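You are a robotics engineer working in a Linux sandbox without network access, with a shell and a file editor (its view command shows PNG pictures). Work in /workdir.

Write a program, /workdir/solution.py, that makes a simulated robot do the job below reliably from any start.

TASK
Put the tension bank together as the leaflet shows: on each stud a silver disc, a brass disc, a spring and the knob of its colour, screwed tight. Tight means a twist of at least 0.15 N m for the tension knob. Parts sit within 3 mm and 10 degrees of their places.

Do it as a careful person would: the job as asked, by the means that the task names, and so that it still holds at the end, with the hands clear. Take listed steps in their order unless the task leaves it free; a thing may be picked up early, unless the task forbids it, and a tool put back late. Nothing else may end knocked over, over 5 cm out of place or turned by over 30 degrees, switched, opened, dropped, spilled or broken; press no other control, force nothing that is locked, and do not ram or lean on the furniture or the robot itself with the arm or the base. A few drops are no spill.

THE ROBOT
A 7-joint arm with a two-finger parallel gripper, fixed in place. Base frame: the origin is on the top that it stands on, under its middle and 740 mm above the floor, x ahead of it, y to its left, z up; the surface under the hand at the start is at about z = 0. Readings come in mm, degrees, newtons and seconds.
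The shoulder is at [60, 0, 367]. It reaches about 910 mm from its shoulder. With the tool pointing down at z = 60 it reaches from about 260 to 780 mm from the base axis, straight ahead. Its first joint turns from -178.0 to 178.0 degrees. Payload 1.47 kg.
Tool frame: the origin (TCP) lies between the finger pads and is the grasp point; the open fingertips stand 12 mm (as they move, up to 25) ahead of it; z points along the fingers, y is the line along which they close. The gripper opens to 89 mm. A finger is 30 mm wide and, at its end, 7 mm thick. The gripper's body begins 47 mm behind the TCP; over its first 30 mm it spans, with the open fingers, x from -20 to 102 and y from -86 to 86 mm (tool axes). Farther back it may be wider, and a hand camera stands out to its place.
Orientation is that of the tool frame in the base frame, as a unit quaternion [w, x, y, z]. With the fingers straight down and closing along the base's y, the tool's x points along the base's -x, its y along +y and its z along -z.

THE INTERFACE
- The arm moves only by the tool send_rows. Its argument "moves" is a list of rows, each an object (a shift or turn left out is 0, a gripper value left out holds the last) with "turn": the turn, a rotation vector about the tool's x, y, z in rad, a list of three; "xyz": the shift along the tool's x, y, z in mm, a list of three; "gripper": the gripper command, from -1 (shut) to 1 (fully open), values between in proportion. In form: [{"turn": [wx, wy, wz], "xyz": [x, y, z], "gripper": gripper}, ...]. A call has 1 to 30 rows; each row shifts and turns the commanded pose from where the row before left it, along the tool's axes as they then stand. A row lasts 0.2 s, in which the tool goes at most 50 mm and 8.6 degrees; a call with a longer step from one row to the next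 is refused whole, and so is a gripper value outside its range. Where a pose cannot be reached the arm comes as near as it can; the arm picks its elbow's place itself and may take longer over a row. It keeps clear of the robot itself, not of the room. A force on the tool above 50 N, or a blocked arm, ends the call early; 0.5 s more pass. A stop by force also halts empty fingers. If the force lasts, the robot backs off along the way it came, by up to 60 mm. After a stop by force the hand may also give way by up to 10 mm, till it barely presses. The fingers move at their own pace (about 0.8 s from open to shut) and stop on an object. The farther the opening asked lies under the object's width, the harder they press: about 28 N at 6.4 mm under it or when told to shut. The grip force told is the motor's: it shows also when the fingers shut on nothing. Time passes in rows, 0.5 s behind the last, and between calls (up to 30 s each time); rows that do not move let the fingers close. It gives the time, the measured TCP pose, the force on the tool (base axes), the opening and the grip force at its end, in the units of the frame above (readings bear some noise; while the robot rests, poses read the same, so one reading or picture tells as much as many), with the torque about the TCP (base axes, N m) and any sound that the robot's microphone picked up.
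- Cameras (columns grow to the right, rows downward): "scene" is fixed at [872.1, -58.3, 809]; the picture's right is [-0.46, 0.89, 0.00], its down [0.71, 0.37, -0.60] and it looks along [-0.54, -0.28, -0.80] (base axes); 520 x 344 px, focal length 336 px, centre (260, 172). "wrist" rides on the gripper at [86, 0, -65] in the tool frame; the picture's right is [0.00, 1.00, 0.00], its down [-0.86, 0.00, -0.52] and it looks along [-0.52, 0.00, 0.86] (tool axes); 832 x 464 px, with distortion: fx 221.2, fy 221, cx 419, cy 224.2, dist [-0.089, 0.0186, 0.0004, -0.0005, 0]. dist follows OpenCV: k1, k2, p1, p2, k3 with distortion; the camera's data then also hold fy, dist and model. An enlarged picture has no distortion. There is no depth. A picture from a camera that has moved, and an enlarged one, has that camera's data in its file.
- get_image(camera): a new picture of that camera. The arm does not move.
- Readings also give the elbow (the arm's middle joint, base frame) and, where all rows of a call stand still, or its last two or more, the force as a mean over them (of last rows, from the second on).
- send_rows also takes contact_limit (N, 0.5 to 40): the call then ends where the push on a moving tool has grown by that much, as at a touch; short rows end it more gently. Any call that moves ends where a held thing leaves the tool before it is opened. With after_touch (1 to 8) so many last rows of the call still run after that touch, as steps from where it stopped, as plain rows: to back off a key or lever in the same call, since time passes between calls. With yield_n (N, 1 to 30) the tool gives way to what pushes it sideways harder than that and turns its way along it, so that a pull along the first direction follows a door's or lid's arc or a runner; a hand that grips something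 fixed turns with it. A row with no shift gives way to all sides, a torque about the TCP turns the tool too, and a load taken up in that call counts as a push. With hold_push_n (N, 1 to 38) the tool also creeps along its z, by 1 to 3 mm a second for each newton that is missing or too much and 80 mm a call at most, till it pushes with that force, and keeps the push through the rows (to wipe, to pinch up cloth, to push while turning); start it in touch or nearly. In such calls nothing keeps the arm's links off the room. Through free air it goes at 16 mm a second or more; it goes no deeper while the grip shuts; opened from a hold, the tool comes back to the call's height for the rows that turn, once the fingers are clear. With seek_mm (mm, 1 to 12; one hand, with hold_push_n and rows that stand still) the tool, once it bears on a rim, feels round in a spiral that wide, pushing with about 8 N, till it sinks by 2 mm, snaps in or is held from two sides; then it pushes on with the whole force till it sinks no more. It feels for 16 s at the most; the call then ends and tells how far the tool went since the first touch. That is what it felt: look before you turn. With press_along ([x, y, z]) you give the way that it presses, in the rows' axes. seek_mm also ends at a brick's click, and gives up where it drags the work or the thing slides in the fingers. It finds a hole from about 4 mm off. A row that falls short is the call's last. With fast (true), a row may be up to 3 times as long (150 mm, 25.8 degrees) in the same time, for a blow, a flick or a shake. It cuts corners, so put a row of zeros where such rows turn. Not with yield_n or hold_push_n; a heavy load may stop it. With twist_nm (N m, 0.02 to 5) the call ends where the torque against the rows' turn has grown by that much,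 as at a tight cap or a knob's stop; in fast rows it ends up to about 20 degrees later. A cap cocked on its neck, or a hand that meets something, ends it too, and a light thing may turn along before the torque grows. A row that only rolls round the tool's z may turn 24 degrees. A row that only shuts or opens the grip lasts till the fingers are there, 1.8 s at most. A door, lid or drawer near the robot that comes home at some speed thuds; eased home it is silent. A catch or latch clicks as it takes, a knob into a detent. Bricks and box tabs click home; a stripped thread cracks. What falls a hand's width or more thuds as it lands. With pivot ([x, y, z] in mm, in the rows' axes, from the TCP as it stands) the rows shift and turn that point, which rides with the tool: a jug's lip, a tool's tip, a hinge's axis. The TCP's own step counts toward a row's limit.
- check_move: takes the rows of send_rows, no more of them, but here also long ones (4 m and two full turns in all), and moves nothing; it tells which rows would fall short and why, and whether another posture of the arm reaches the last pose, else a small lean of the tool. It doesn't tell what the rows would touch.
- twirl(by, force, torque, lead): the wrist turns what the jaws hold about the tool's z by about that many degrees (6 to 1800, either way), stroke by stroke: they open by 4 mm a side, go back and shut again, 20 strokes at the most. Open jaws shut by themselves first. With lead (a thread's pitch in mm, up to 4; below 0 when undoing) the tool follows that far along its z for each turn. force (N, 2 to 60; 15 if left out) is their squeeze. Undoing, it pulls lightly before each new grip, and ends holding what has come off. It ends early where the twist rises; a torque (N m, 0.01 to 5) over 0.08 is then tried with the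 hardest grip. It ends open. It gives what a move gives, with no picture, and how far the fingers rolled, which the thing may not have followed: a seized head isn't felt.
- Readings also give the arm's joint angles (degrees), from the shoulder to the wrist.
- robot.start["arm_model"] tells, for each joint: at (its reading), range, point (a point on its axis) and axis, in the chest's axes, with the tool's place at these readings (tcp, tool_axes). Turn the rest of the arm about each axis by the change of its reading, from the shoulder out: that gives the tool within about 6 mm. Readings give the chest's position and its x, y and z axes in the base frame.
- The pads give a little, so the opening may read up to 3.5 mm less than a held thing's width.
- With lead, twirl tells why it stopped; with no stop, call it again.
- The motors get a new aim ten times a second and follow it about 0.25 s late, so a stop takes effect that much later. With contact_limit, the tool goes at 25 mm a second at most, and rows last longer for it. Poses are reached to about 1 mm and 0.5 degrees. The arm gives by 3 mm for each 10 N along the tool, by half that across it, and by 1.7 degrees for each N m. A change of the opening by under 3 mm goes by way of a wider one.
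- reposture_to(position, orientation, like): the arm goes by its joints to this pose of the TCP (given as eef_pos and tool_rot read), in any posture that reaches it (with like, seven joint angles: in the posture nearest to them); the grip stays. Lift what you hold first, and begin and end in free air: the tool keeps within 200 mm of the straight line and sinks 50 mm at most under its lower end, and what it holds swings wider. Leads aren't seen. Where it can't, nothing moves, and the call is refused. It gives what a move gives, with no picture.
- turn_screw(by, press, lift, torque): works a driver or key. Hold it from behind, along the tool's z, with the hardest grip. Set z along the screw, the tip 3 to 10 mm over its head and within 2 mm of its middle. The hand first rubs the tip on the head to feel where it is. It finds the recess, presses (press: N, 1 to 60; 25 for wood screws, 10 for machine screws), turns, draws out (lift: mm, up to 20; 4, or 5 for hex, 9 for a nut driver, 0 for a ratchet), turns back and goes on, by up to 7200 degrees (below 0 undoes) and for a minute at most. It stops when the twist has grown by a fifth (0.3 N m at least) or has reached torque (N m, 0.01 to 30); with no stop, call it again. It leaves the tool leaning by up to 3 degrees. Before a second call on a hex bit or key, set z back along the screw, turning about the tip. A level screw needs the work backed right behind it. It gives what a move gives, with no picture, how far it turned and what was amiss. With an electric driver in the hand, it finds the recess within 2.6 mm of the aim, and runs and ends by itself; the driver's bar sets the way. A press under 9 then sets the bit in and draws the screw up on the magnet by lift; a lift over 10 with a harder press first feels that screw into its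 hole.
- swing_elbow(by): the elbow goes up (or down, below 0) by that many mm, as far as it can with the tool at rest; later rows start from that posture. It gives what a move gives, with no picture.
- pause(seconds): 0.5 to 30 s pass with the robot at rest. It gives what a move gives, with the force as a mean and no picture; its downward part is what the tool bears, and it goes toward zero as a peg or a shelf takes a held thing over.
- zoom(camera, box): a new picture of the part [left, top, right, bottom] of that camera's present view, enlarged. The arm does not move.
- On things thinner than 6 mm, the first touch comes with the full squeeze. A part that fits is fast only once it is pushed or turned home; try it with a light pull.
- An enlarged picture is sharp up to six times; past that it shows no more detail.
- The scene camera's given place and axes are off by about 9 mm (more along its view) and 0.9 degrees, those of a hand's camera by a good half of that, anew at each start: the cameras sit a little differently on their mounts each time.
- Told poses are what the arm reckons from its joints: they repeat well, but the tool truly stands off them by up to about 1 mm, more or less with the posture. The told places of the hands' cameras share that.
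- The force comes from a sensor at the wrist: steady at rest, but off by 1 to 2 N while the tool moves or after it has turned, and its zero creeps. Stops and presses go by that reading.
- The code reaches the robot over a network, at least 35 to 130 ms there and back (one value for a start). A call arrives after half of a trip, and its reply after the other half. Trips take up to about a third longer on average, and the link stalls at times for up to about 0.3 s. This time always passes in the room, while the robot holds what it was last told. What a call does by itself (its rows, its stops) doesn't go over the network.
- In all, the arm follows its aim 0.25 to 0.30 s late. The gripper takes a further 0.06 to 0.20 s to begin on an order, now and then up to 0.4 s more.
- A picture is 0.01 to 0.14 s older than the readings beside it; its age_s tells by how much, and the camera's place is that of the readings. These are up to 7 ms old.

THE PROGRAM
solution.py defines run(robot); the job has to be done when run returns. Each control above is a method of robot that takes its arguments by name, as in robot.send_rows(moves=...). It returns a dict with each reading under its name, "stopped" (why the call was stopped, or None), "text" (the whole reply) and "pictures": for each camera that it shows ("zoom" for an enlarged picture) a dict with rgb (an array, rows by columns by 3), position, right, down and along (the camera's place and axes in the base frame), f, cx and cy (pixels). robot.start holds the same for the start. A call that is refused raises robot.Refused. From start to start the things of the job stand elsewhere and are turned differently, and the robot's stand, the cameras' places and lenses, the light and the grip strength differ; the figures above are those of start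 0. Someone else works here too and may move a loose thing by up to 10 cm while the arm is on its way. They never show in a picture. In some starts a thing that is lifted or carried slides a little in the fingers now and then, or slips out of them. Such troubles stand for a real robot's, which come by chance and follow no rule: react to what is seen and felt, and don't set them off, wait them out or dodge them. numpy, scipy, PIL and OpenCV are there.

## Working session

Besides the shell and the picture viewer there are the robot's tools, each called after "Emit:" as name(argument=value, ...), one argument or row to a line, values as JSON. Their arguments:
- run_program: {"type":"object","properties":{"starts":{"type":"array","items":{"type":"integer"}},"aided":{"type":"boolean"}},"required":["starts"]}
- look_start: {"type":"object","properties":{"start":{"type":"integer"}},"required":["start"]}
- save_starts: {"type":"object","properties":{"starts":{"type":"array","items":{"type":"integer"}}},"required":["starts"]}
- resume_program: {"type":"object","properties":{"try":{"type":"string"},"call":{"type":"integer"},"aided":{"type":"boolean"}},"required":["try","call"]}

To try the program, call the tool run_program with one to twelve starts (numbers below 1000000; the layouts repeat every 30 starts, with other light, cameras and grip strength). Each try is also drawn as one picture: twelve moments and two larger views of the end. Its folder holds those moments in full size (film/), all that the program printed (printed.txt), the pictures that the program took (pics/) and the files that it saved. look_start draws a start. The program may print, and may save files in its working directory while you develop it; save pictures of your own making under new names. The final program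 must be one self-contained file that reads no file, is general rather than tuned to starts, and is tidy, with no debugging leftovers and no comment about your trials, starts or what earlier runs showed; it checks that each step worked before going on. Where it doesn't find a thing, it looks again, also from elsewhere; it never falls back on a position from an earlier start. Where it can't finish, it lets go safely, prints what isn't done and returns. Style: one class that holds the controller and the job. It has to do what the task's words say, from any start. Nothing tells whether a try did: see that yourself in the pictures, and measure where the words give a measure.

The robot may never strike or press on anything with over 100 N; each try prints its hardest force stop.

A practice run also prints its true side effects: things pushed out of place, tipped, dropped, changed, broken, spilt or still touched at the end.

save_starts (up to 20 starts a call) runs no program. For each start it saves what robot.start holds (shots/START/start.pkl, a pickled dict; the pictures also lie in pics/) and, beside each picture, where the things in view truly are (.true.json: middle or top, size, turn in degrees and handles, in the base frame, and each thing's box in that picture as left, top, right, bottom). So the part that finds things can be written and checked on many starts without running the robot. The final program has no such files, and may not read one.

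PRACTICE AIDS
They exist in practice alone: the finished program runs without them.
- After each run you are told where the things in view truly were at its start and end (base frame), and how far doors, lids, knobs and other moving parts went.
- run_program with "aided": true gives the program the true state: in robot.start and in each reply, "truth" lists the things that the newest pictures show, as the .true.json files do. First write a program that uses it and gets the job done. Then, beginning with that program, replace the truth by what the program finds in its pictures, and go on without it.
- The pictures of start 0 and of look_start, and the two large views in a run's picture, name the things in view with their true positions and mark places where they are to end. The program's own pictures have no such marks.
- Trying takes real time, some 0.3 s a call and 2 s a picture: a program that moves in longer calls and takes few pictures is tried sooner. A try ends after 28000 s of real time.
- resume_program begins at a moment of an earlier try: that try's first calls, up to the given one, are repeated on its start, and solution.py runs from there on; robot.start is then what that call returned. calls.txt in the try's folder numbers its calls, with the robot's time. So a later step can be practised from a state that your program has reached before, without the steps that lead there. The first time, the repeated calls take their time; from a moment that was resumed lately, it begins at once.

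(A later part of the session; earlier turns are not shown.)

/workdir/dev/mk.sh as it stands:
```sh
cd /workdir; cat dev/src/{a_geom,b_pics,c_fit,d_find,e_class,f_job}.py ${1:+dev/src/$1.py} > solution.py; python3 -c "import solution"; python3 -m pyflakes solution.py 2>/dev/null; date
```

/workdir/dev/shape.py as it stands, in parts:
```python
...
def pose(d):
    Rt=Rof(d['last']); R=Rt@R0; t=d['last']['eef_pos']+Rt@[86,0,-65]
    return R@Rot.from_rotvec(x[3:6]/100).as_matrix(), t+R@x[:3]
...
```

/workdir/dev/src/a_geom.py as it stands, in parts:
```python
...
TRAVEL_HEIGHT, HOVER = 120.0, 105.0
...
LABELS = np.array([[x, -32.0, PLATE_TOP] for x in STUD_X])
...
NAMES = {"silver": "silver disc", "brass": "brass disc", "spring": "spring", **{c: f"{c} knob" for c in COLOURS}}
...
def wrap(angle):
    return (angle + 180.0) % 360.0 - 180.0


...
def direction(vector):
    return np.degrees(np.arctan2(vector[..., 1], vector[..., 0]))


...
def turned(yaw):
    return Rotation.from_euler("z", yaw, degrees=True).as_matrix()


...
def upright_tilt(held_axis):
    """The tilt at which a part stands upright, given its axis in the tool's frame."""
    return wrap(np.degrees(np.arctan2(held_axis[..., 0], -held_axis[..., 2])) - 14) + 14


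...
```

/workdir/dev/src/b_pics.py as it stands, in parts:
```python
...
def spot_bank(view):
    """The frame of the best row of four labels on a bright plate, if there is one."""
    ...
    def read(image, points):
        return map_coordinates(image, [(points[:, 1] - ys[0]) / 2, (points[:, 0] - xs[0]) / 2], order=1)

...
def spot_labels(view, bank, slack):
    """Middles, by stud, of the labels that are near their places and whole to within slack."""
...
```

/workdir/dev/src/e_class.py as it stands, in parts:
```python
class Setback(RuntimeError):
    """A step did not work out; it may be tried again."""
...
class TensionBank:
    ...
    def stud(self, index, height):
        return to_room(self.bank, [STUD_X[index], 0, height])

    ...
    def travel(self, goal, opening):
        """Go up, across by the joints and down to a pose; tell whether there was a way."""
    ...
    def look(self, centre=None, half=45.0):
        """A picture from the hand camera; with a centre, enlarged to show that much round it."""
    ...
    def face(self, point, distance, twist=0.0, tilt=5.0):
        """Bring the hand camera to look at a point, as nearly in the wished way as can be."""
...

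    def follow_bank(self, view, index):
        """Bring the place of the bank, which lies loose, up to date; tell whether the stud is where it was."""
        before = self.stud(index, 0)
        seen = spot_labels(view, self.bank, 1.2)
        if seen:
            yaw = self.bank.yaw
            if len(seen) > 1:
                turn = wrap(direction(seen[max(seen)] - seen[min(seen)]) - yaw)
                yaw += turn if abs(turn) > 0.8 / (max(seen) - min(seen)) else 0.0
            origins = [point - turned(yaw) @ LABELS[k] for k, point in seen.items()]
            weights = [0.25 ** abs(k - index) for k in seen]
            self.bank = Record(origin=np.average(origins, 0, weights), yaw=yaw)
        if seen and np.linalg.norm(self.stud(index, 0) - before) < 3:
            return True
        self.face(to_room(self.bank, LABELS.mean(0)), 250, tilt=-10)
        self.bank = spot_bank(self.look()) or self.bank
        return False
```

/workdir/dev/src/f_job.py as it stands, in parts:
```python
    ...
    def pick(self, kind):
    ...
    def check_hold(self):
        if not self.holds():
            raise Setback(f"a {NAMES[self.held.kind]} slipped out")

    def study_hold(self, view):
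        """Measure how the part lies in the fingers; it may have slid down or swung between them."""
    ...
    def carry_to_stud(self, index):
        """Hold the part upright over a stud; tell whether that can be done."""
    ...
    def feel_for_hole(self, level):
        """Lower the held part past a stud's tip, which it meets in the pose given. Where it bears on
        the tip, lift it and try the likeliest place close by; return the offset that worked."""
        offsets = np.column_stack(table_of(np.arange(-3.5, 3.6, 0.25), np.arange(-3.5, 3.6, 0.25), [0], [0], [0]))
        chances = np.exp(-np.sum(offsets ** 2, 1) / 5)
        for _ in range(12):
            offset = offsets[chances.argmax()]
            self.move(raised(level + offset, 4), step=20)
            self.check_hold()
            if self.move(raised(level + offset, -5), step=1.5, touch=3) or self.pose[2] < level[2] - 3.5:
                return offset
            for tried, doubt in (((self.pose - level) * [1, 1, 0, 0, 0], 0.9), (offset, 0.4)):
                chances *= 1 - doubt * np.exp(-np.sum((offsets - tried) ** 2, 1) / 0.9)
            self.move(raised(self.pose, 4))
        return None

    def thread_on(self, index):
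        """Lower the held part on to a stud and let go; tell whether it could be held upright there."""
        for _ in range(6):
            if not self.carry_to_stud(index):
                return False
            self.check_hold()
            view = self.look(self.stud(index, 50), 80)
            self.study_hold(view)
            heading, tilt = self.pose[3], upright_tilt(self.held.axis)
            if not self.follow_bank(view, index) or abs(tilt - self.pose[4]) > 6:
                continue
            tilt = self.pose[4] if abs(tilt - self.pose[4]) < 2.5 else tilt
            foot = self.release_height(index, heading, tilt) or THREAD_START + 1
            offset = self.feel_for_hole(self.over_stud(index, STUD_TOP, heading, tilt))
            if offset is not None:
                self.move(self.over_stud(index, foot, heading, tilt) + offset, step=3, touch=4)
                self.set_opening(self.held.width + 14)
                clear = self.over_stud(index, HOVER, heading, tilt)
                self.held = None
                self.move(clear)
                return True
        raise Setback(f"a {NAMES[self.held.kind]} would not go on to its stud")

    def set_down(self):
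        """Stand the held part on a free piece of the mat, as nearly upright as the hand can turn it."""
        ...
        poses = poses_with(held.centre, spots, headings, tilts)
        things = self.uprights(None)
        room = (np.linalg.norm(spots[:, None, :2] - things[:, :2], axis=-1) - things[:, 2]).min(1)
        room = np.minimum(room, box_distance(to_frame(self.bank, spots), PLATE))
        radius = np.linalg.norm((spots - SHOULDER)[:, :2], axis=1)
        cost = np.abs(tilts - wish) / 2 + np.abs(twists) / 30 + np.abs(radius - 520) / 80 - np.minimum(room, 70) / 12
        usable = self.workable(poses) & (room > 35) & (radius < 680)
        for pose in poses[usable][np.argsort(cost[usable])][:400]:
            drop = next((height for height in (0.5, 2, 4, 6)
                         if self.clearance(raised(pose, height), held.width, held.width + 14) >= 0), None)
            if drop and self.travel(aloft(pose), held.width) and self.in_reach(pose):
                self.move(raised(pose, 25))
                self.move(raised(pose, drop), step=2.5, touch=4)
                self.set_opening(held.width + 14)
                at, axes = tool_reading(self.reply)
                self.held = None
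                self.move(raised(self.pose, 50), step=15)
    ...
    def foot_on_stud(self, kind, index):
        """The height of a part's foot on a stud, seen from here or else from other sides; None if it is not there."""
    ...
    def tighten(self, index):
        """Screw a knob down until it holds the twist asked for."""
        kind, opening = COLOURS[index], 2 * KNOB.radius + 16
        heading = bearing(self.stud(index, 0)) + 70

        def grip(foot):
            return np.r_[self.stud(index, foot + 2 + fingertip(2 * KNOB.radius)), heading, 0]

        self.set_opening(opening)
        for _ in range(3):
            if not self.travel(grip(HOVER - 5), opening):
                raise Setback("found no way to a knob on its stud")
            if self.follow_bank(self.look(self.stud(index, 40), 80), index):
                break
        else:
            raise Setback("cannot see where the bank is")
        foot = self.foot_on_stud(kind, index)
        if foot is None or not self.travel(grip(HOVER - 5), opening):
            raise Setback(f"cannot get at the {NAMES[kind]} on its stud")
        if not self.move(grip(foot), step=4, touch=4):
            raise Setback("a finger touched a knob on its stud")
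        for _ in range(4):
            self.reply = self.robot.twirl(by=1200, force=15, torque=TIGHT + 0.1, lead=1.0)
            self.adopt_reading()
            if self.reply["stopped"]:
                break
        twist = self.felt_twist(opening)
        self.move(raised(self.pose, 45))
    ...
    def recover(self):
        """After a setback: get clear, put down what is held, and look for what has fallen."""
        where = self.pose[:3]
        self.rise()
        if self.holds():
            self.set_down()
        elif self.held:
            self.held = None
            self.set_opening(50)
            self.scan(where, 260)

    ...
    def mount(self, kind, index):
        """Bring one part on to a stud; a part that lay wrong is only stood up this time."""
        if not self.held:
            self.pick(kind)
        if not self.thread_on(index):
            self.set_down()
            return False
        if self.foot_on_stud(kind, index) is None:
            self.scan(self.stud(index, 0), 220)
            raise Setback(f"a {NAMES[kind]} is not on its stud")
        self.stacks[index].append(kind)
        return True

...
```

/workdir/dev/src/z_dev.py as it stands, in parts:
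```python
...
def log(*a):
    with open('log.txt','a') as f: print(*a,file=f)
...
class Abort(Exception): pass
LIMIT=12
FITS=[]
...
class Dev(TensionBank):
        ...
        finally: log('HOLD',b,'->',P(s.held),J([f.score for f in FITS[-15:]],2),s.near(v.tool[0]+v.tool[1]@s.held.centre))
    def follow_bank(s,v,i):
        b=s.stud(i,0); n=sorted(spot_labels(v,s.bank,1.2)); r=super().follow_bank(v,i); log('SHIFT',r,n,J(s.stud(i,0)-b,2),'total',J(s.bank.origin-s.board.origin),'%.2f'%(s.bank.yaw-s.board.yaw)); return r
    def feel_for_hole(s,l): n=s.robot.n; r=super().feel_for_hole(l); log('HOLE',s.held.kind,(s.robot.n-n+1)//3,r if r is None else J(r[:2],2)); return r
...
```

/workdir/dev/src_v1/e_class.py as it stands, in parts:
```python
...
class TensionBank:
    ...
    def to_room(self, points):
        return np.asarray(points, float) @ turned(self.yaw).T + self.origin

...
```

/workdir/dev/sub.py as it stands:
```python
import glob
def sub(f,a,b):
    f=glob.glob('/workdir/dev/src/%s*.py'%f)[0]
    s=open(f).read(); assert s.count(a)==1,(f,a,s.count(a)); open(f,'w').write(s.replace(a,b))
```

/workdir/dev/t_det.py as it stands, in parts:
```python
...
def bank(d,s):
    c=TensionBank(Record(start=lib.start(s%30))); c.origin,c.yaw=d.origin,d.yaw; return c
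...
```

View /workdir/dev/m.png

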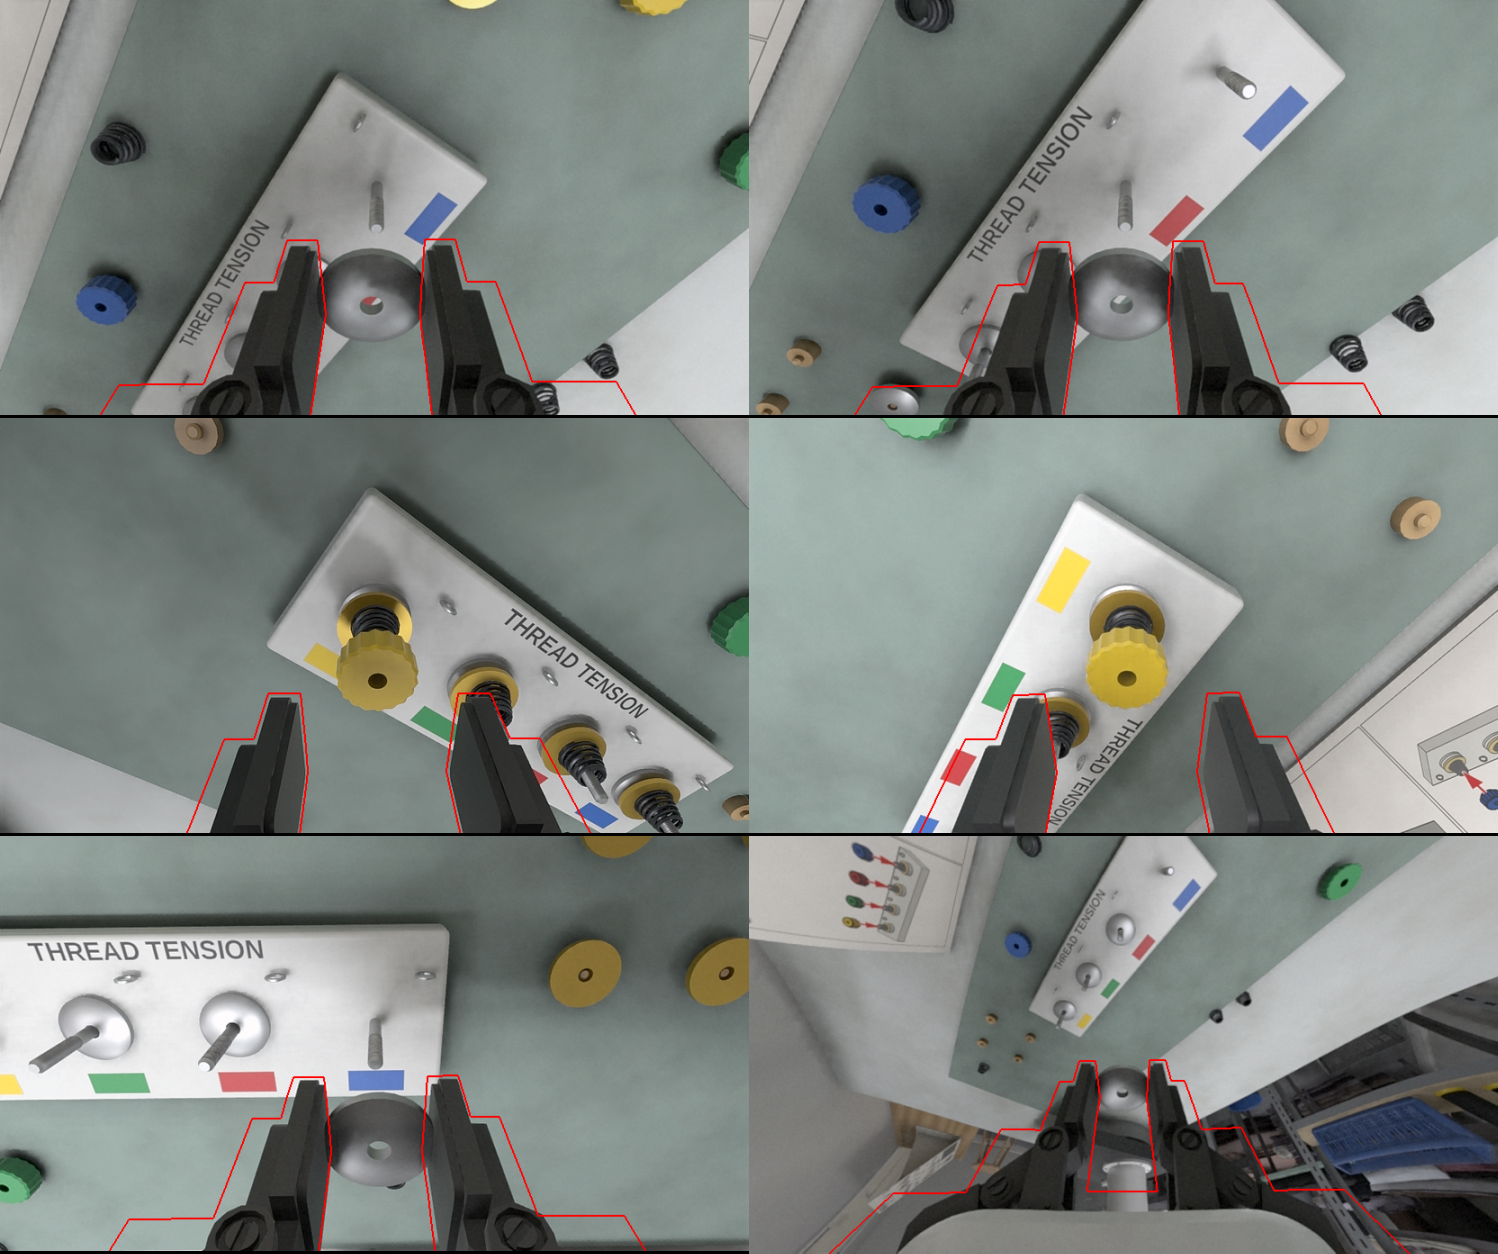

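```bash
cd /workdir; cat > dev/t_hole.py <<'E'
import re,sys,glob,numpy as np
np.set_printoptions(precision=1,suppress=True,linewidth=200)
rows=[]
for f in sorted(sum((glob.glob('runs/%s*/log.txt'%r) for r in sys.argv[1:]),[])):
    L=open(f).read().split('\n')
    for i,l in enumerate(L):
        if l.startswith('HOLE') and 'None' not in l:
            j=i-1; seq=[]
            while L[j].startswith('  #'): seq.insert(0,L[j]); j-=1
            g=lambda l:np.array(re.search(r'\[([^]]*)\]',l).group(1).split(),float)
            F=lambda l:np.array(re.search(r'F \[([^]]*)\]',l).group(1).split(),float)
            q=np.array(re.search(r'q \[([^]]*)\]',seq[-1]).group(1).split(),float)
            fin=g(L[i+1]); z0=g(seq[0])[2]-4
            s=' | '.join('%s%s%.1f'%('X' if 'stopped' in seq[k] else 'o',(g(seq[k])-fin)[:2],g(seq[k])[2]-z0) for k in range(1,len(seq),3))
            print(f[5:16],l.split()[1][:6].ljust(6),'q6 %3d'%q[5],s,' F',F(seq[-1])[:2],F(L[i+1])[:2],'end %.0f'%(fin[2]-z0),'X' if 'stopped' in L[i+1] else '')
E
python3 dev/t_hole.py 015 | cut -c1-260
```

```text
015_start1/ silver q6   6 o[0.1 0. ]-4.6  F [-0.2 -0.3] [0. 0.] end -30 
015_start1/ silver q6   9 o[ 0.1 -0.2]-4.9  F [-0.1  0. ] [ 0.2 -0.1] end -31 
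015_start1/ silver q6  14 o[0.7 0.2]-4.4  F [ 0.  -0.2] [0. 0.] end -31 
015_start1/ silver q6  19 X[ 1.4 -1.1]-1.3 | X[1.3 0.7]-1.1 | o[0.1 0.3]-4.8  F [ 0.3 -0.2] [ 1.9 -1. ] end -32 
015_start1/ brass  q6   7 X[ 1.  -0.3]-1.1 | o[-0.1  0.1]-4.1  F [ 0.5 -0.4] [ 1. -1.] end -26 X
015_start1/ brass  q6  10 X[0.9 0.6]-1.4 | X[-0.1  1.2]-0.7 | X[0.9 1.6]-0.5 | o[0.4 0. ]-4.1  F [ 0.4 -0.1] [ 0.3 -0.1] end -28 
015_start1/ brass  q6  14 o[-0.3 -0.3]-5.2  F [ 0.  -0.1] [-0.5  0.2] end -30 
015_start1/ brass  q6  20 o[-0.2  0.6]-5.4  F [ 0.1 -0.1] [0.  0.1] end -31 
015_start1/ spring q6  13 o[0.  0.3]-4.5  F [-0.2  0.1] [-0.4 -0.1] end -28 
015_start1/ spring q6   6 o[ 0.5 -0.5]-4.8  F [-0.2  0.2] [ 0.1 -0.2] end -28 
015_start1/ spring q6  10 o[-0.6  0. ]-4.3  F [-0.2 -0.1] [0.  0.3] end -28 
015_start1/ spring q6  20 o[-0.2  0. ]-5.0  F [ 0.1 -0.1] [-0.2  0.1] end -28 
015_start1/ yellow q6   8 X[1.3 0.7]-1.6 | X[-0.4  0.9]-1.9 | X[0.8 2.6]-0.3 | X[ 0.6 -0.3]-2.0 | X[2.4 1.6]-0.4 | X[-0.9  1.8]-0.7 | X[1.9 0. ]-1.3 | o[-0.5  0.1]-4.9  F [1.6 0.5] [2.4 2.7] end -6 
015_start1/ green  q6  12 X[ 1.5 -0.1]-2.0 | o[0.2 0.4]-5.1  F [0.2 0.3] [ 1.6 -2. ] end -6 
015_start1/ red    q6  31 o[ 0.3 -0.2]-4.6  F [0.1 0. ] [-0.3 -0.1] end -6 
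015_start1/ blue   q6  21 X[0.7 0.1]-2.3 | o[-0.3  0.2]-5.0  F [ 1.4 -0.5] [ 0.9 -0.1] end -6 
015_start12 silver q6  17 o[-0.3 -0.1]-4.0  F [-0.2  0.4] [ 0.4 -0.3] end -30 
015_start12 silver q6  13 X[0.7 1.8]-1.5 | X[-0.9  1.7]-1.9 | o[-0.5  0.3]-5.3  F [0.1 0.2] [-0.4 -0.1] end -31 
015_start12 silver q6  10 X[1.8 0.6]-1.0 | o[ 0.4 -0.1]-5.0  F [0.  0.4] [0.1 0. ] end -31 
015_start12 silver q6   4 X[1.3 0.5]-1.5 | o[-0.2  0.1]-4.3  F [2.1 1.6] [1.4 1. ] end -17 X
015_start12 brass  q6  18 o[-0.4  1.1]-5.4  F [0.2 0.3] [0.  0.1] end -30 
015_start12 brass  q6  13 X[ 0.8 -0.4]-2.5 | o[0.1 0. ]-4.7  F [ 0.4 -0.3] [ 2.1 -2.5] end -29 
015_start12 brass  q6  10 o[-0.3  0.5]-5.9  F [ 0.  -0.2] [-0.1  0.4] end -30 
015_start12 brass  q6   6 o[0.2 0.2]-4.4  F [ 0.1 -0.5] [-0.4  0.2] end -29 
015_start12 spring q6  22 o[1.  1.2]-4.8  F [-0.2 -0.2] [-1.7 -1.4] end -28 
015_start12 spring q6   6 o[-0.4 -0.2]-4.5  F [-0.3  0.3] [-0.1 -0.1] end -28 
015_start12 spring q6   2 o[-1.  0.]-5.8  F [-0.3 -0.7] [0.4 0.4] end -28 
015_start12 spring q6  21 o[-0.5 -1.3]-5.1  F [-0.4 -0.3] [0.2 0.5] end -27 
015_start12 yellow q6  15 o[0.2 0.1]-5.1  F [-0.2  0. ] [0.3 0. ] end -6 
015_start12 green  q6  10 X[1.3 0.6]-1.9 | X[ 1.3 -0.5]-1.4 | X[2.7 0.2]-0.5 | o[ 0.5 -0.5]-4.7  F [-0.2  0.2] [ 1.6 -1. ] end -6 
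015_start12 red    q6   8 o[0.9 0.4]-5.1  F [-0.1 -0.2] [0.7 0.1] end -6 
015_start12 blue   q6   5 o[0.3 0.3]-4.7  F [-0.1  0. ] [ 1.  -2.1] end -6 
015_start21 silver q6  14 o[-0.4 -0.5]-4.8  F [0.2 0.3] [ 0.9 -2. ] end -30 
015_start21 silver q6  18 X[1.1 0.6]-1.7 | o[0.  0.2]-5.6  F [1.1 0.1] [0.2 0.1] end -32 
015_start21 silver q6  23 o[ 0.  -0.1]-5.0  F [-0.3 -0.1] [ 0.  -0.3] end -31 
015_start21 silver q6   8 o[ 0.  -0.1]-5.7  F [-0.5  0.4] [ 0.1 -0.8] end -14 
015_start21 brass  q6  14 o[-0.2 -0.3]-4.7  F [-0.1 -0.1] [-0.3 -0.1] end -29 X
015_start21 brass  q6   2 X[0.  0.6]-2.9 | X[1.3 2. ]-0.8 | X[-0.6  1. ]-2.3 | X[0.9 0.5]-1.7 | X[0.  1.9]-1.4 | o[-0.1 -0.2]-4.9  F [-0.7  0.4] [-0.7  0.2] end -29 
015_start21 brass  q6  24 X[-1.1  0.5]-1.3 | X[-0.1  1.3]-0.3 | X[-2.2  2.1]0.4 | o[-0.5 -0.7]-5.0  F [-0.4  0.4] [-0.1 -0.1] end -30 
015_start21 spring q6  10 o[-0.2 -0.6]-5.9  F [-0.3  0.2] [ 0.  -0.5] end -24 X
015_start21 spring q6  20 o[0.4 0.4]-5.0  F [-0.1  0.2] [-0.3 -0.4] end -28 
015_start21 spring q6  25 o[ 0.7 -0.1]-5.0  F [ 0.1 -0.1] [-0.7 -0.4] end -28 
015_start21 yellow q6  15 o[0. 0.]-5.4  F [-1.1 -1.1] [-0.9 -0.5] end -5 
```

```bash
cd /workdir; export OMP_NUM_THREADS=1 OPENBLAS_NUM_THREADS=1; grep -n -A12 -m1 SETDOWN runs/015_start21/log.txt | cut -c1-200; grep -n -B22 -A6 'held thing left' runs/015_start12/log.txt | cut -c1-260 | head -60
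```

```text
189:SETDOWN silver [-0.3 -0.1 16.5] ax[0.10 0.01 -0.99] s0.00
190-MOUNT silver 3
191-  #147 reposture_to t201 r6.2 [539.2 335.3 124.3] q [36 34 -1 106 1 34 -1] w31.9 F [-0.3 0.4 -0.1] 
192- pic 42 thread_on [539 335 124 35 6]
193-HOLD silver [-0.3 -0.1 16.5] ax[0.10 0.01 -0.99] s0.00 -> silver [-0.4 -0.1 16.6] ax[0.10 0.01 -0.99] s0.00 [0.62 0.41 0.40 0.25 0.22 0.59 0.41 0.39 0.24 0.22 0.56 0.39 0.37 0.24 0.11] TRUE lower 
194-  #150 reposture_to t204 r2.3 [440.8 305.7 211.0] q [38 19 1 111 -0 60 1] w31.9 F [-0.7 -0.5 -1.0] 
195- pic 43 follow_bank [441 306 211 38 -10]
196-SHIFT False [] [2.68 1.95 0.00] total [0.8 1.1 0.0] 0.53
197-  #152 reposture_to t206 r2.1 [542.1 336.2 123.2] q [35 35 -0 106 0 33 -1] w31.9 F [-0.2 -0.5 -0.8] 
198- pic 44 thread_on [542 336 123 35 6]
199-HOLD silver [-0.4 -0.1 16.6] ax[0.10 0.01 -0.99] s0.00 -> silver [-0.4 -0.0 16.6] ax[0.10 0.01 -0.99] s0.00 [0.66 0.45 0.45 0.26 0.21 0.63 0.43 0.43 0.25 0.22 0.60 0.42 0.42 0.25 0.06] TRUE lower 
200-  #155 reposture_to t208 r3.1 [444.6 306.7 210.7] q [37 19 1 110 -0 60 0] w31.9 F [-0.1 -0.1 -0.6] 
201- pic 45 follow_bank [445 307 211 38 -10]
587-  #482 send_rows t1075 r3.6 [334.1 223.0 79.4] q [47 14 -7 152 8 15 68] w27.5 F [0.1 0.2 -0.3] 
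588-  #483 send_rows t1076 r3.2 [334.1 222.9 79.4] q [48 14 -7 152 8 14 69] w27.5 F [2.0 1.2 -4.4] 
589-  #484 send_rows t1079 r3.5 [334.1 223.0 78.2] q [48 14 -7 152 8 14 70] w43.5 F [-0.2 0.2 0.2] 
590-TWIST 0.26 [0.00 0.00 0.20 0.15 0.23 0.28 0.00] grip 0
591-  #485 send_rows t1080 r0.7 [333.9 223.0 125.0] q [50 4 -10 153 2 23 74] w43.5 F [-0.3 0.1 0.0] 
592- pic 85 foot_on_stud [334 223 123 -37 -0]
593-SITS red -0.0 views 1 [0.62 0.61]
594-MOUNT blue 3
595-  #487 reposture_to t1083 r1.4 [314.0 -82.7 119.5] q [-17 -11 -2 174 -1 11 0] w43.5 F [0.3 0.2 0.2] 
596- pic 86 examine [314 -83 120 -18 5]
597-A blue [365.4 -101.9 16.0] ax[0.00 0.00 1.00] s0.75 TRUE tension knob d[0.6 -0.1 0.0] tilt 0
598-  #489 send_rows t1086 r1.5 [314.6 -82.5 119.5] q [-17 -11 -2 174 -1 12 1] w45.5 F [-0.3 0.3 0.4] 
599-  #490 reposture_to t1087 r0.8 [363.9 -101.2 119.9] q [-16 -2 -2 164 0 13 -1] w45.5 F [-0.2 0.2 0.4] 
600-  #492 send_rows t1088 r0.7 [363.6 -101.1 73.7] q [-17 11 -0 163 4 1 -4] w45.5 F [0.2 0.6 0.4] 
601-GRASP blue [365.4 -101.9 16.0] ax[0.00 0.00 1.00] s0.75 [363.9 -101.4 35.7 -18.1 5.1] 46 True TRUE tension knob d[0.6 -0.1 0.0] tilt 0
602- pic 87 pick [364 -101 74 -18 5]
603-GRASP blue [366.0 -101.7 16.0] ax[0.00 0.00 1.00] s0.75 [364.5 -101.2 35.7 -18.1 5.1] 46 False TRUE tension knob d[0.0 -0.3 0.0] tilt 0
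604-  #495 send_rows t1091 r0.8 [364.2 -101.5 60.0] q [-18 15 1 162 4 -2 -4] w45.5 F [-0.1 0.1 0.4] 
605-  #496 send_rows t1094 r1.8 [364.9 -101.9 35.6] q [-19 22 2 160 4 -7 -4] w45.5 F [0.3 -0.1 -0.3] 
606-  #497 send_rows t1095 r1.0 [364.9 -101.9 35.6] q [-19 22 2 160 4 -7 -4] w27.5 F [0.4 0.1 0.0] 
607-  #498 send_rows t1096 r1.1 [364.4 -101.4 43.7] q [-19 20 1 161 4 -6 -4] w27.5 F [0.3 0.2 -0.5] 
608-  #499 send_rows t1098 r1.2 [364.8 -100.6 120.4] q [-14 -2 -4 164 -1 13 1] w27.5 F [0.2 -0.1 -0.1] 
609:  #500 reposture_to t1100 r3.2 [334.2 158.1 132.8] q [29 -6 1 165 -0 16 0] w0.0 F [-0.2 -0.1 -0.1] stopped: the held thing left the tool
610:SETBACK <run_path>.Setback: a move ended early (the held thing left the tool; the commanded pose is now the measured one)
611-  #501 send_rows t1101 r1.5 [334.2 157.8 132.7] q [29 -6 1 165 -0 16 0] w49.9 F [0.1 -0.2 -0.2] 
612-  #502 reposture_to t1103 r0.9 [276.5 142.8 193.4] q [33 -39 3 177 -3 32 23] w49.9 F [0.2 0.0 -0.3] 
613- pic 88 scan [276 143 193 15 10]
614-MOUNT blue 3
615-  #504 reposture_to t1108 r2.3 [326.3 21.5 119.9] q [5 -11 -1 174 -0 12 0] w49.9 F [-0.1 0.0 -0.6] 
616- pic 89 examine [326 22 120 5 5]
```

```bash
cd /workdir; grep -n -A28 -m1 'pic 76 tighten' runs/015_start12/log.txt | cut -c1-330; tail -60 runs/015_start21/log.txt | grep -v reposture | cut -c1-260 | tail -32
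```

```text
519: pic 76 tighten [335 288 127 116 -0]
520-SHIFT True [1] [0.38 0.35 0.00] total [0.3 0.0 0.0] 0.00
521- pic 77 foot_on_stud [335 288 127 116 -0]
522-SITS green 5.3 views 1 [0.64 0.67]
523-  #427 reposture_to t714 r0.7 [335.6 288.1 127.2] q [42 10 4 144 -2 26 -69] w43.5 F [0.5 0.2 0.1] 
524-  #428 send_rows t717 r1.8 [334.8 287.6 86.6] q [43 17 3 144 -3 20 -68] w43.5 F [0.1 0.0 0.1] 
525-  #429 twirl t781 r147.3 [333.8 287.6 82.9] q [86 23 -35 142 35 22 175] w41.5 F [0.3 -0.6 -0.3] fingers rolled: 1170.0 | strokes: 7
526-  #430 twirl t842 r159.7 [334.5 287.8 79.4] q [86 23 -34 142 35 21 176] w41.2 F [0.4 -0.2 -0.3] fingers rolled: 900.0 | strokes: 6
527-  #431 twirl t866 r72.6 [333.7 288.2 79.5] q [58 19 -10 144 9 18 74] w41.2 F [-0.2 -0.3 0.1] fingers rolled: 107.0 | strokes: 3 | stopped: the twist at the wrist rose to the torque asked for
528-  #432 send_rows t868 r1.3 [334.0 288.1 79.4] q [54 19 -7 144 6 18 62] w41.2 F [-0.6 -0.1 -0.5] 
529-  #433 send_rows t869 r4.1 [334.0 288.0 79.4] q [54 18 -7 144 6 18 62] w28.1 F [-0.4 -0.4 -0.2] 
530-  #434 send_rows t870 r5.6 [333.9 288.0 79.4] q [55 18 -7 144 6 18 64] w28.1 F [0.6 -2.8 0.5] 
531-  #435 send_rows t871 r5.3 [333.5 288.2 79.4] q [55 19 -8 144 6 18 66] w28.1 F [1.8 -1.5 -0.1] 
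532-  #436 send_rows t872 r4.8 [333.2 288.4 79.4] q [56 19 -8 144 6 18 68] w28.1 F [-0.6 -0.6 0.1] 
533-  #437 send_rows t873 r4.8 [333.3 288.4 79.4] q [56 19 -8 144 7 18 69] w27.5 F [0.1 0.6 0.2] 
534-  #438 send_rows t874 r4.7 [333.4 288.5 79.4] q [57 19 -9 143 7 18 71] w27.5 F [0.0 0.0 -0.4] 
535-  #439 send_rows t875 r4.9 [333.6 288.3 79.4] q [57 19 -9 144 8 18 72] w27.5 F [-2.1 1.3 1.2] 
536-  #440 send_rows t876 r4.8 [333.9 288.1 79.4] q [57 19 -9 144 8 18 74] w27.3 F [0.8 -0.2 0.8] 
537-  #441 send_rows t877 r4.8 [333.7 288.3 79.4] q [58 19 -10 143 9 18 76] w27.3 F [-0.3 0.8 0.1] 
538-  #442 send_rows t878 r4.9 [333.7 288.3 79.4] q [58 19 -10 144 9 18 78] w27.3 F [-0.4 -0.1 -0.1] 
539-  #443 send_rows t879 r5.2 [333.6 288.4 79.4] q [59 19 -10 144 9 18 79] w26.7 F [0.7 0.6 -0.1] 
540-  #444 send_rows t881 r3.4 [333.6 288.3 79.3] q [59 19 -11 144 10 18 80] w44.1 F [0.2 0.0 -0.2] 
541-TWIST 0.24 [0.00 -0.04 0.16 0.22 0.17 0.12 0.14 0.09 0.11 0.18 0.20 0.27 0.00] grip 0
542-  #445 send_rows t882 r1.2 [333.4 287.9 124.2] q [61 10 -14 144 5 26 83] w44.1 F [-0.2 0.0 0.1] 
543- pic 78 foot_on_stud [334 288 124 -40 0]
544-SITS green -0.1 views 1 [0.52 0.51]
545-MOUNT red 2
546-  #447 reposture_to t885 r2.7 [364.7 -72.4 120.1] q [-12 -3 -1 165 -0 12 0] w44.1 F [-0.5 -0.1 -0.3] 
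547- pic 79 examine [365 -72 120 -13 5]
  #723 send_rows t909 r4.4 [347.0 335.9 87.4] q [66 23 -15 134 14 24 83] w44.4 F [-0.6 0.0 0.3] 
TWIST 0.05 [-0.01 0.02 0.05 0.04 0.04 0.04 0.02 0.04 0.05 0.06 0.00 0.04 0.04 -0.02] grip 0
  #724 send_rows t910 r1.3 [346.4 335.4 132.3] q [69 16 -19 135 9 30 87] w44.4 F [-0.6 -0.2 -0.2] 
 pic 185 foot_on_stud [347 336 132 -44 0]
SITS yellow 5.0 views 1 [0.66 0.70]
SETBACK <run_path>.Setback: the yellow knob is not tight yet
  #726 send_rows t911 r1.0 [346.4 335.5 132.1] q [69 16 -19 135 9 30 87] w44.4 F [-0.4 0.0 -0.2] 
 pic 186 tighten [348 336 126 119 -0]
SHIFT True [3] [-0.09 0.61 0.00] total [0.5 0.6 0.0] -0.03
 pic 187 foot_on_stud [348 336 126 119 -0]
SITS yellow 4.9 views 1 [0.62 0.65]
  #731 send_rows t920 r2.5 [348.0 336.8 84.8] q [47 23 2 134 -2 23 -69] w44.4 F [-0.2 0.1 -0.2] 
  #732 twirl t932 r44.6 [347.1 336.2 84.9] q [50 23 -0 134 0 23 -56] w42.4 F [-0.1 0.3 0.0] fingers rolled: 10.0 | strokes: 2 | stopped: the twist at the wrist rose to the torque asked for
  #733 send_rows t933 r0.9 [347.1 336.2 84.9] q [50 23 -0 134 0 23 -56] w42.4 F [0.1 0.3 -0.1] 
  #734 send_rows t934 r4.4 [347.1 336.2 84.9] q [50 23 -0 134 0 23 -56] w27.1 F [0.1 0.1 0.3] 
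  #735 send_rows t935 r5.1 [347.1 336.2 84.9] q [50 23 -0 134 1 23 -54] w27.1 F [0.3 -0.4 0.2] 
  #736 send_rows t936 r6.3 [347.1 336.1 84.8] q [50 23 -1 134 1 23 -53] w26.8 F [1.3 1.0 -0.1] 
  #737 send_rows t937 r6.6 [347.1 336.2 84.8] q [51 23 -1 134 1 23 -50] w26.8 F [0.6 0.1 0.0] 
  #738 send_rows t938 r5.1 [347.1 336.2 84.8] q [51 23 -2 134 2 23 -49] w26.8 F [0.4 -0.2 0.4] 
  #739 send_rows t939 r6.1 [347.2 336.2 84.8] q [52 23 -2 134 2 23 -47] w26.8 F [0.3 -0.1 -0.2] 
  #740 send_rows t940 r6.4 [347.2 336.2 84.9] q [52 23 -2 134 2 23 -45] w27.1 F [0.3 0.1 -0.1] 
  #741 send_rows t941 r5.7 [347.3 336.2 84.8] q [53 23 -3 134 3 23 -43] w27.1 F [0.4 0.1 -0.1] 
  #742 send_rows t942 r5.0 [347.3 336.2 84.8] q [53 23 -3 134 3 23 -42] w27.1 F [0.2 -0.2 0.4] 
  #743 send_rows t944 r6.2 [347.3 336.2 84.8] q [53 23 -3 134 3 23 -40] w27.1 F [0.1 0.2 0.2] 
  #744 send_rows t945 r4.6 [347.4 336.2 84.8] q [54 23 -4 134 4 23 -38] w27.1 F [0.3 -0.3 0.2] 
  #745 send_rows t946 r4.4 [347.4 336.2 84.8] q [54 23 -4 134 4 23 -36] w27.1 F [2.3 1.1 0.3] 
  #746 send_rows t947 r3.2 [346.6 335.8 85.0] q [54 23 -4 134 4 23 -36] w44.4 F [0.3 0.0 0.2] 
TWIST 0.05 [0.00 -0.01 0.06 0.05 0.07 0.09 0.05 0.05 0.04 0.04 0.04 0.05 0.05 -0.01] grip 0
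  #747 send_rows t948 r0.8 [346.7 335.8 129.7] q [54 15 -5 135 2 29 -35] w44.4 F [0.3 -0.1 0.1] 
 pic 188 foot_on_stud [347 336 130 83 0]
SITS yellow 5.7 views 1 [0.66 0.68]
SETBACK <run_path>.Setback: the yellow knob is not tight yet
```

```bash
cd /workdir; export OMP_NUM_THREADS=1 OPENBLAS_NUM_THREADS=1; cat > /tmp/e.py <<'E'
exec(open('/workdir/dev/sub.py').read())
s=open('dev/src/e_class.py').read()
i=s.index('    def follow_bank(')
s=s[:i]+'''    def follow_bank(self, view, index, slack=1.2):
        """Bring the place of the bank, which lies loose, up to date; tell whether a label shows."""
        seen = spot_labels(view, self.bank, slack)
        if seen:
            yaw = self.bank.yaw
            if len(seen) > 1:
                turn = wrap(direction(seen[max(seen)] - seen[min(seen)]) - yaw)
                yaw += turn if abs(turn) > 0.8 / (max(seen) - min(seen)) else 0.0
            origins = [point - turned(yaw) @ LABELS[k] for k, point in seen.items()]
            weights = [0.25 ** abs(k - index) for k in seen]
            self.bank = Record(origin=np.average(origins, 0, weights), yaw=yaw)
        return bool(seen)

    def refind_bank(self, index):
        """Go and look at the labels, for when they do not show from over a stud."""
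        for distance, twist in ((190, 0), (280, 45), (280, -45)):
            self.face(to_room(self.bank, LABELS[index]), distance, twist, tilt=-10)
            rough = spot_bank(self.look())
            if rough and np.abs(to_room(rough, LABELS) - to_room(self.bank, LABELS)).max() > 6:
                self.bank = rough
            elif self.follow_bank(self.look(to_room(self.bank, LABELS[index]), 80), index, slack=2.0):
                return
        raise Setback("cannot see where the bank is")
'''
open('dev/src/e_class.py','w').write(s)
sub('f_job','''        for _ in range(6):
            if not self.carry_to_stud(index):
                return False
            self.check_hold()
            view = self.look(self.stud(index, 50), 80)
            self.study_hold(view)
            heading, tilt = self.pose[3], upright_tilt(self.held.axis)
            if not self.follow_bank(view, index) or abs(tilt - self.pose[4]) > 6:
                continue
''','''        refound = False
        for _ in range(6):
            if not self.carry_to_stud(index):
                return False
            self.check_hold()
            expected = self.stud(index, 50)
            view = self.look(expected, 80)
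            self.study_hold(view)
            if not self.follow_bank(view, index) and not refound:
                self.refind_bank(index)
                refound = True
                continue
            heading, tilt = self.pose[3], upright_tilt(self.held.axis)
            if np.linalg.norm(self.stud(index, 50) - expected) > 3 or abs(tilt - self.pose[4]) > 6:
                continue
''')
sub('f_job','step=1.5, touch=3)','step=1.5, touch=4)')
sub('f_job','(0.5, 2, 4, 6)','(0.5, 2, 4, 6, 8, 10)')
sub('f_job','''        for _ in range(3):
            if not self.travel(grip(HOVER - 5), opening):
                raise Setback("found no way to a knob on its stud")
            if self.follow_bank(self.look(self.stud(index, 40), 80), index):
                break
        else:
            raise Setback("cannot see where the bank is")
        foot = self.foot_on_stud(kind, index)
        if foot is None or not self.travel(grip(HOVER - 5), opening):
            raise Setback(f"cannot get at the {NAMES[kind]} on its stud")
''','''        if not self.travel(grip(HOVER - 5), opening):
            raise Setback("found no way to a knob on its stud")
        self.follow_bank(self.look(self.stud(index, 40), 80), index)
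        foot = self.foot_on_stud(kind, index)
        if foot is None or not self.travel(grip(HOVER - 5), opening):
            self.refind_bank(index)
            raise Setback(f"cannot get at the {NAMES[kind]} on its stud")
''')
sub('f_job','''        if not self.held:
            self.pick(kind)
''','''        if self.held:
            self.set_down()
        self.pick(kind)
''')
sub('z_dev','''    def follow_bank(s,v,i):
        b=s.stud(i,0); n=sorted(spot_labels(v,s.bank,1.2)); r=super().follow_bank(v,i);''','''    def tighten(s,i):
        if not SKIP: super().tighten(i)
    def follow_bank(s,v,i,slack=1.2):
        b=s.stud(i,0); n=sorted(spot_labels(v,s.bank,slack)); r=super().follow_bank(v,i,slack);''')
sub('z_dev','LIMIT=12','LIMIT=9; SKIP=True')
E
python3 /tmp/e.py; bash dev/mk.sh z_dev
```

```text
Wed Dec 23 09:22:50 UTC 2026
```

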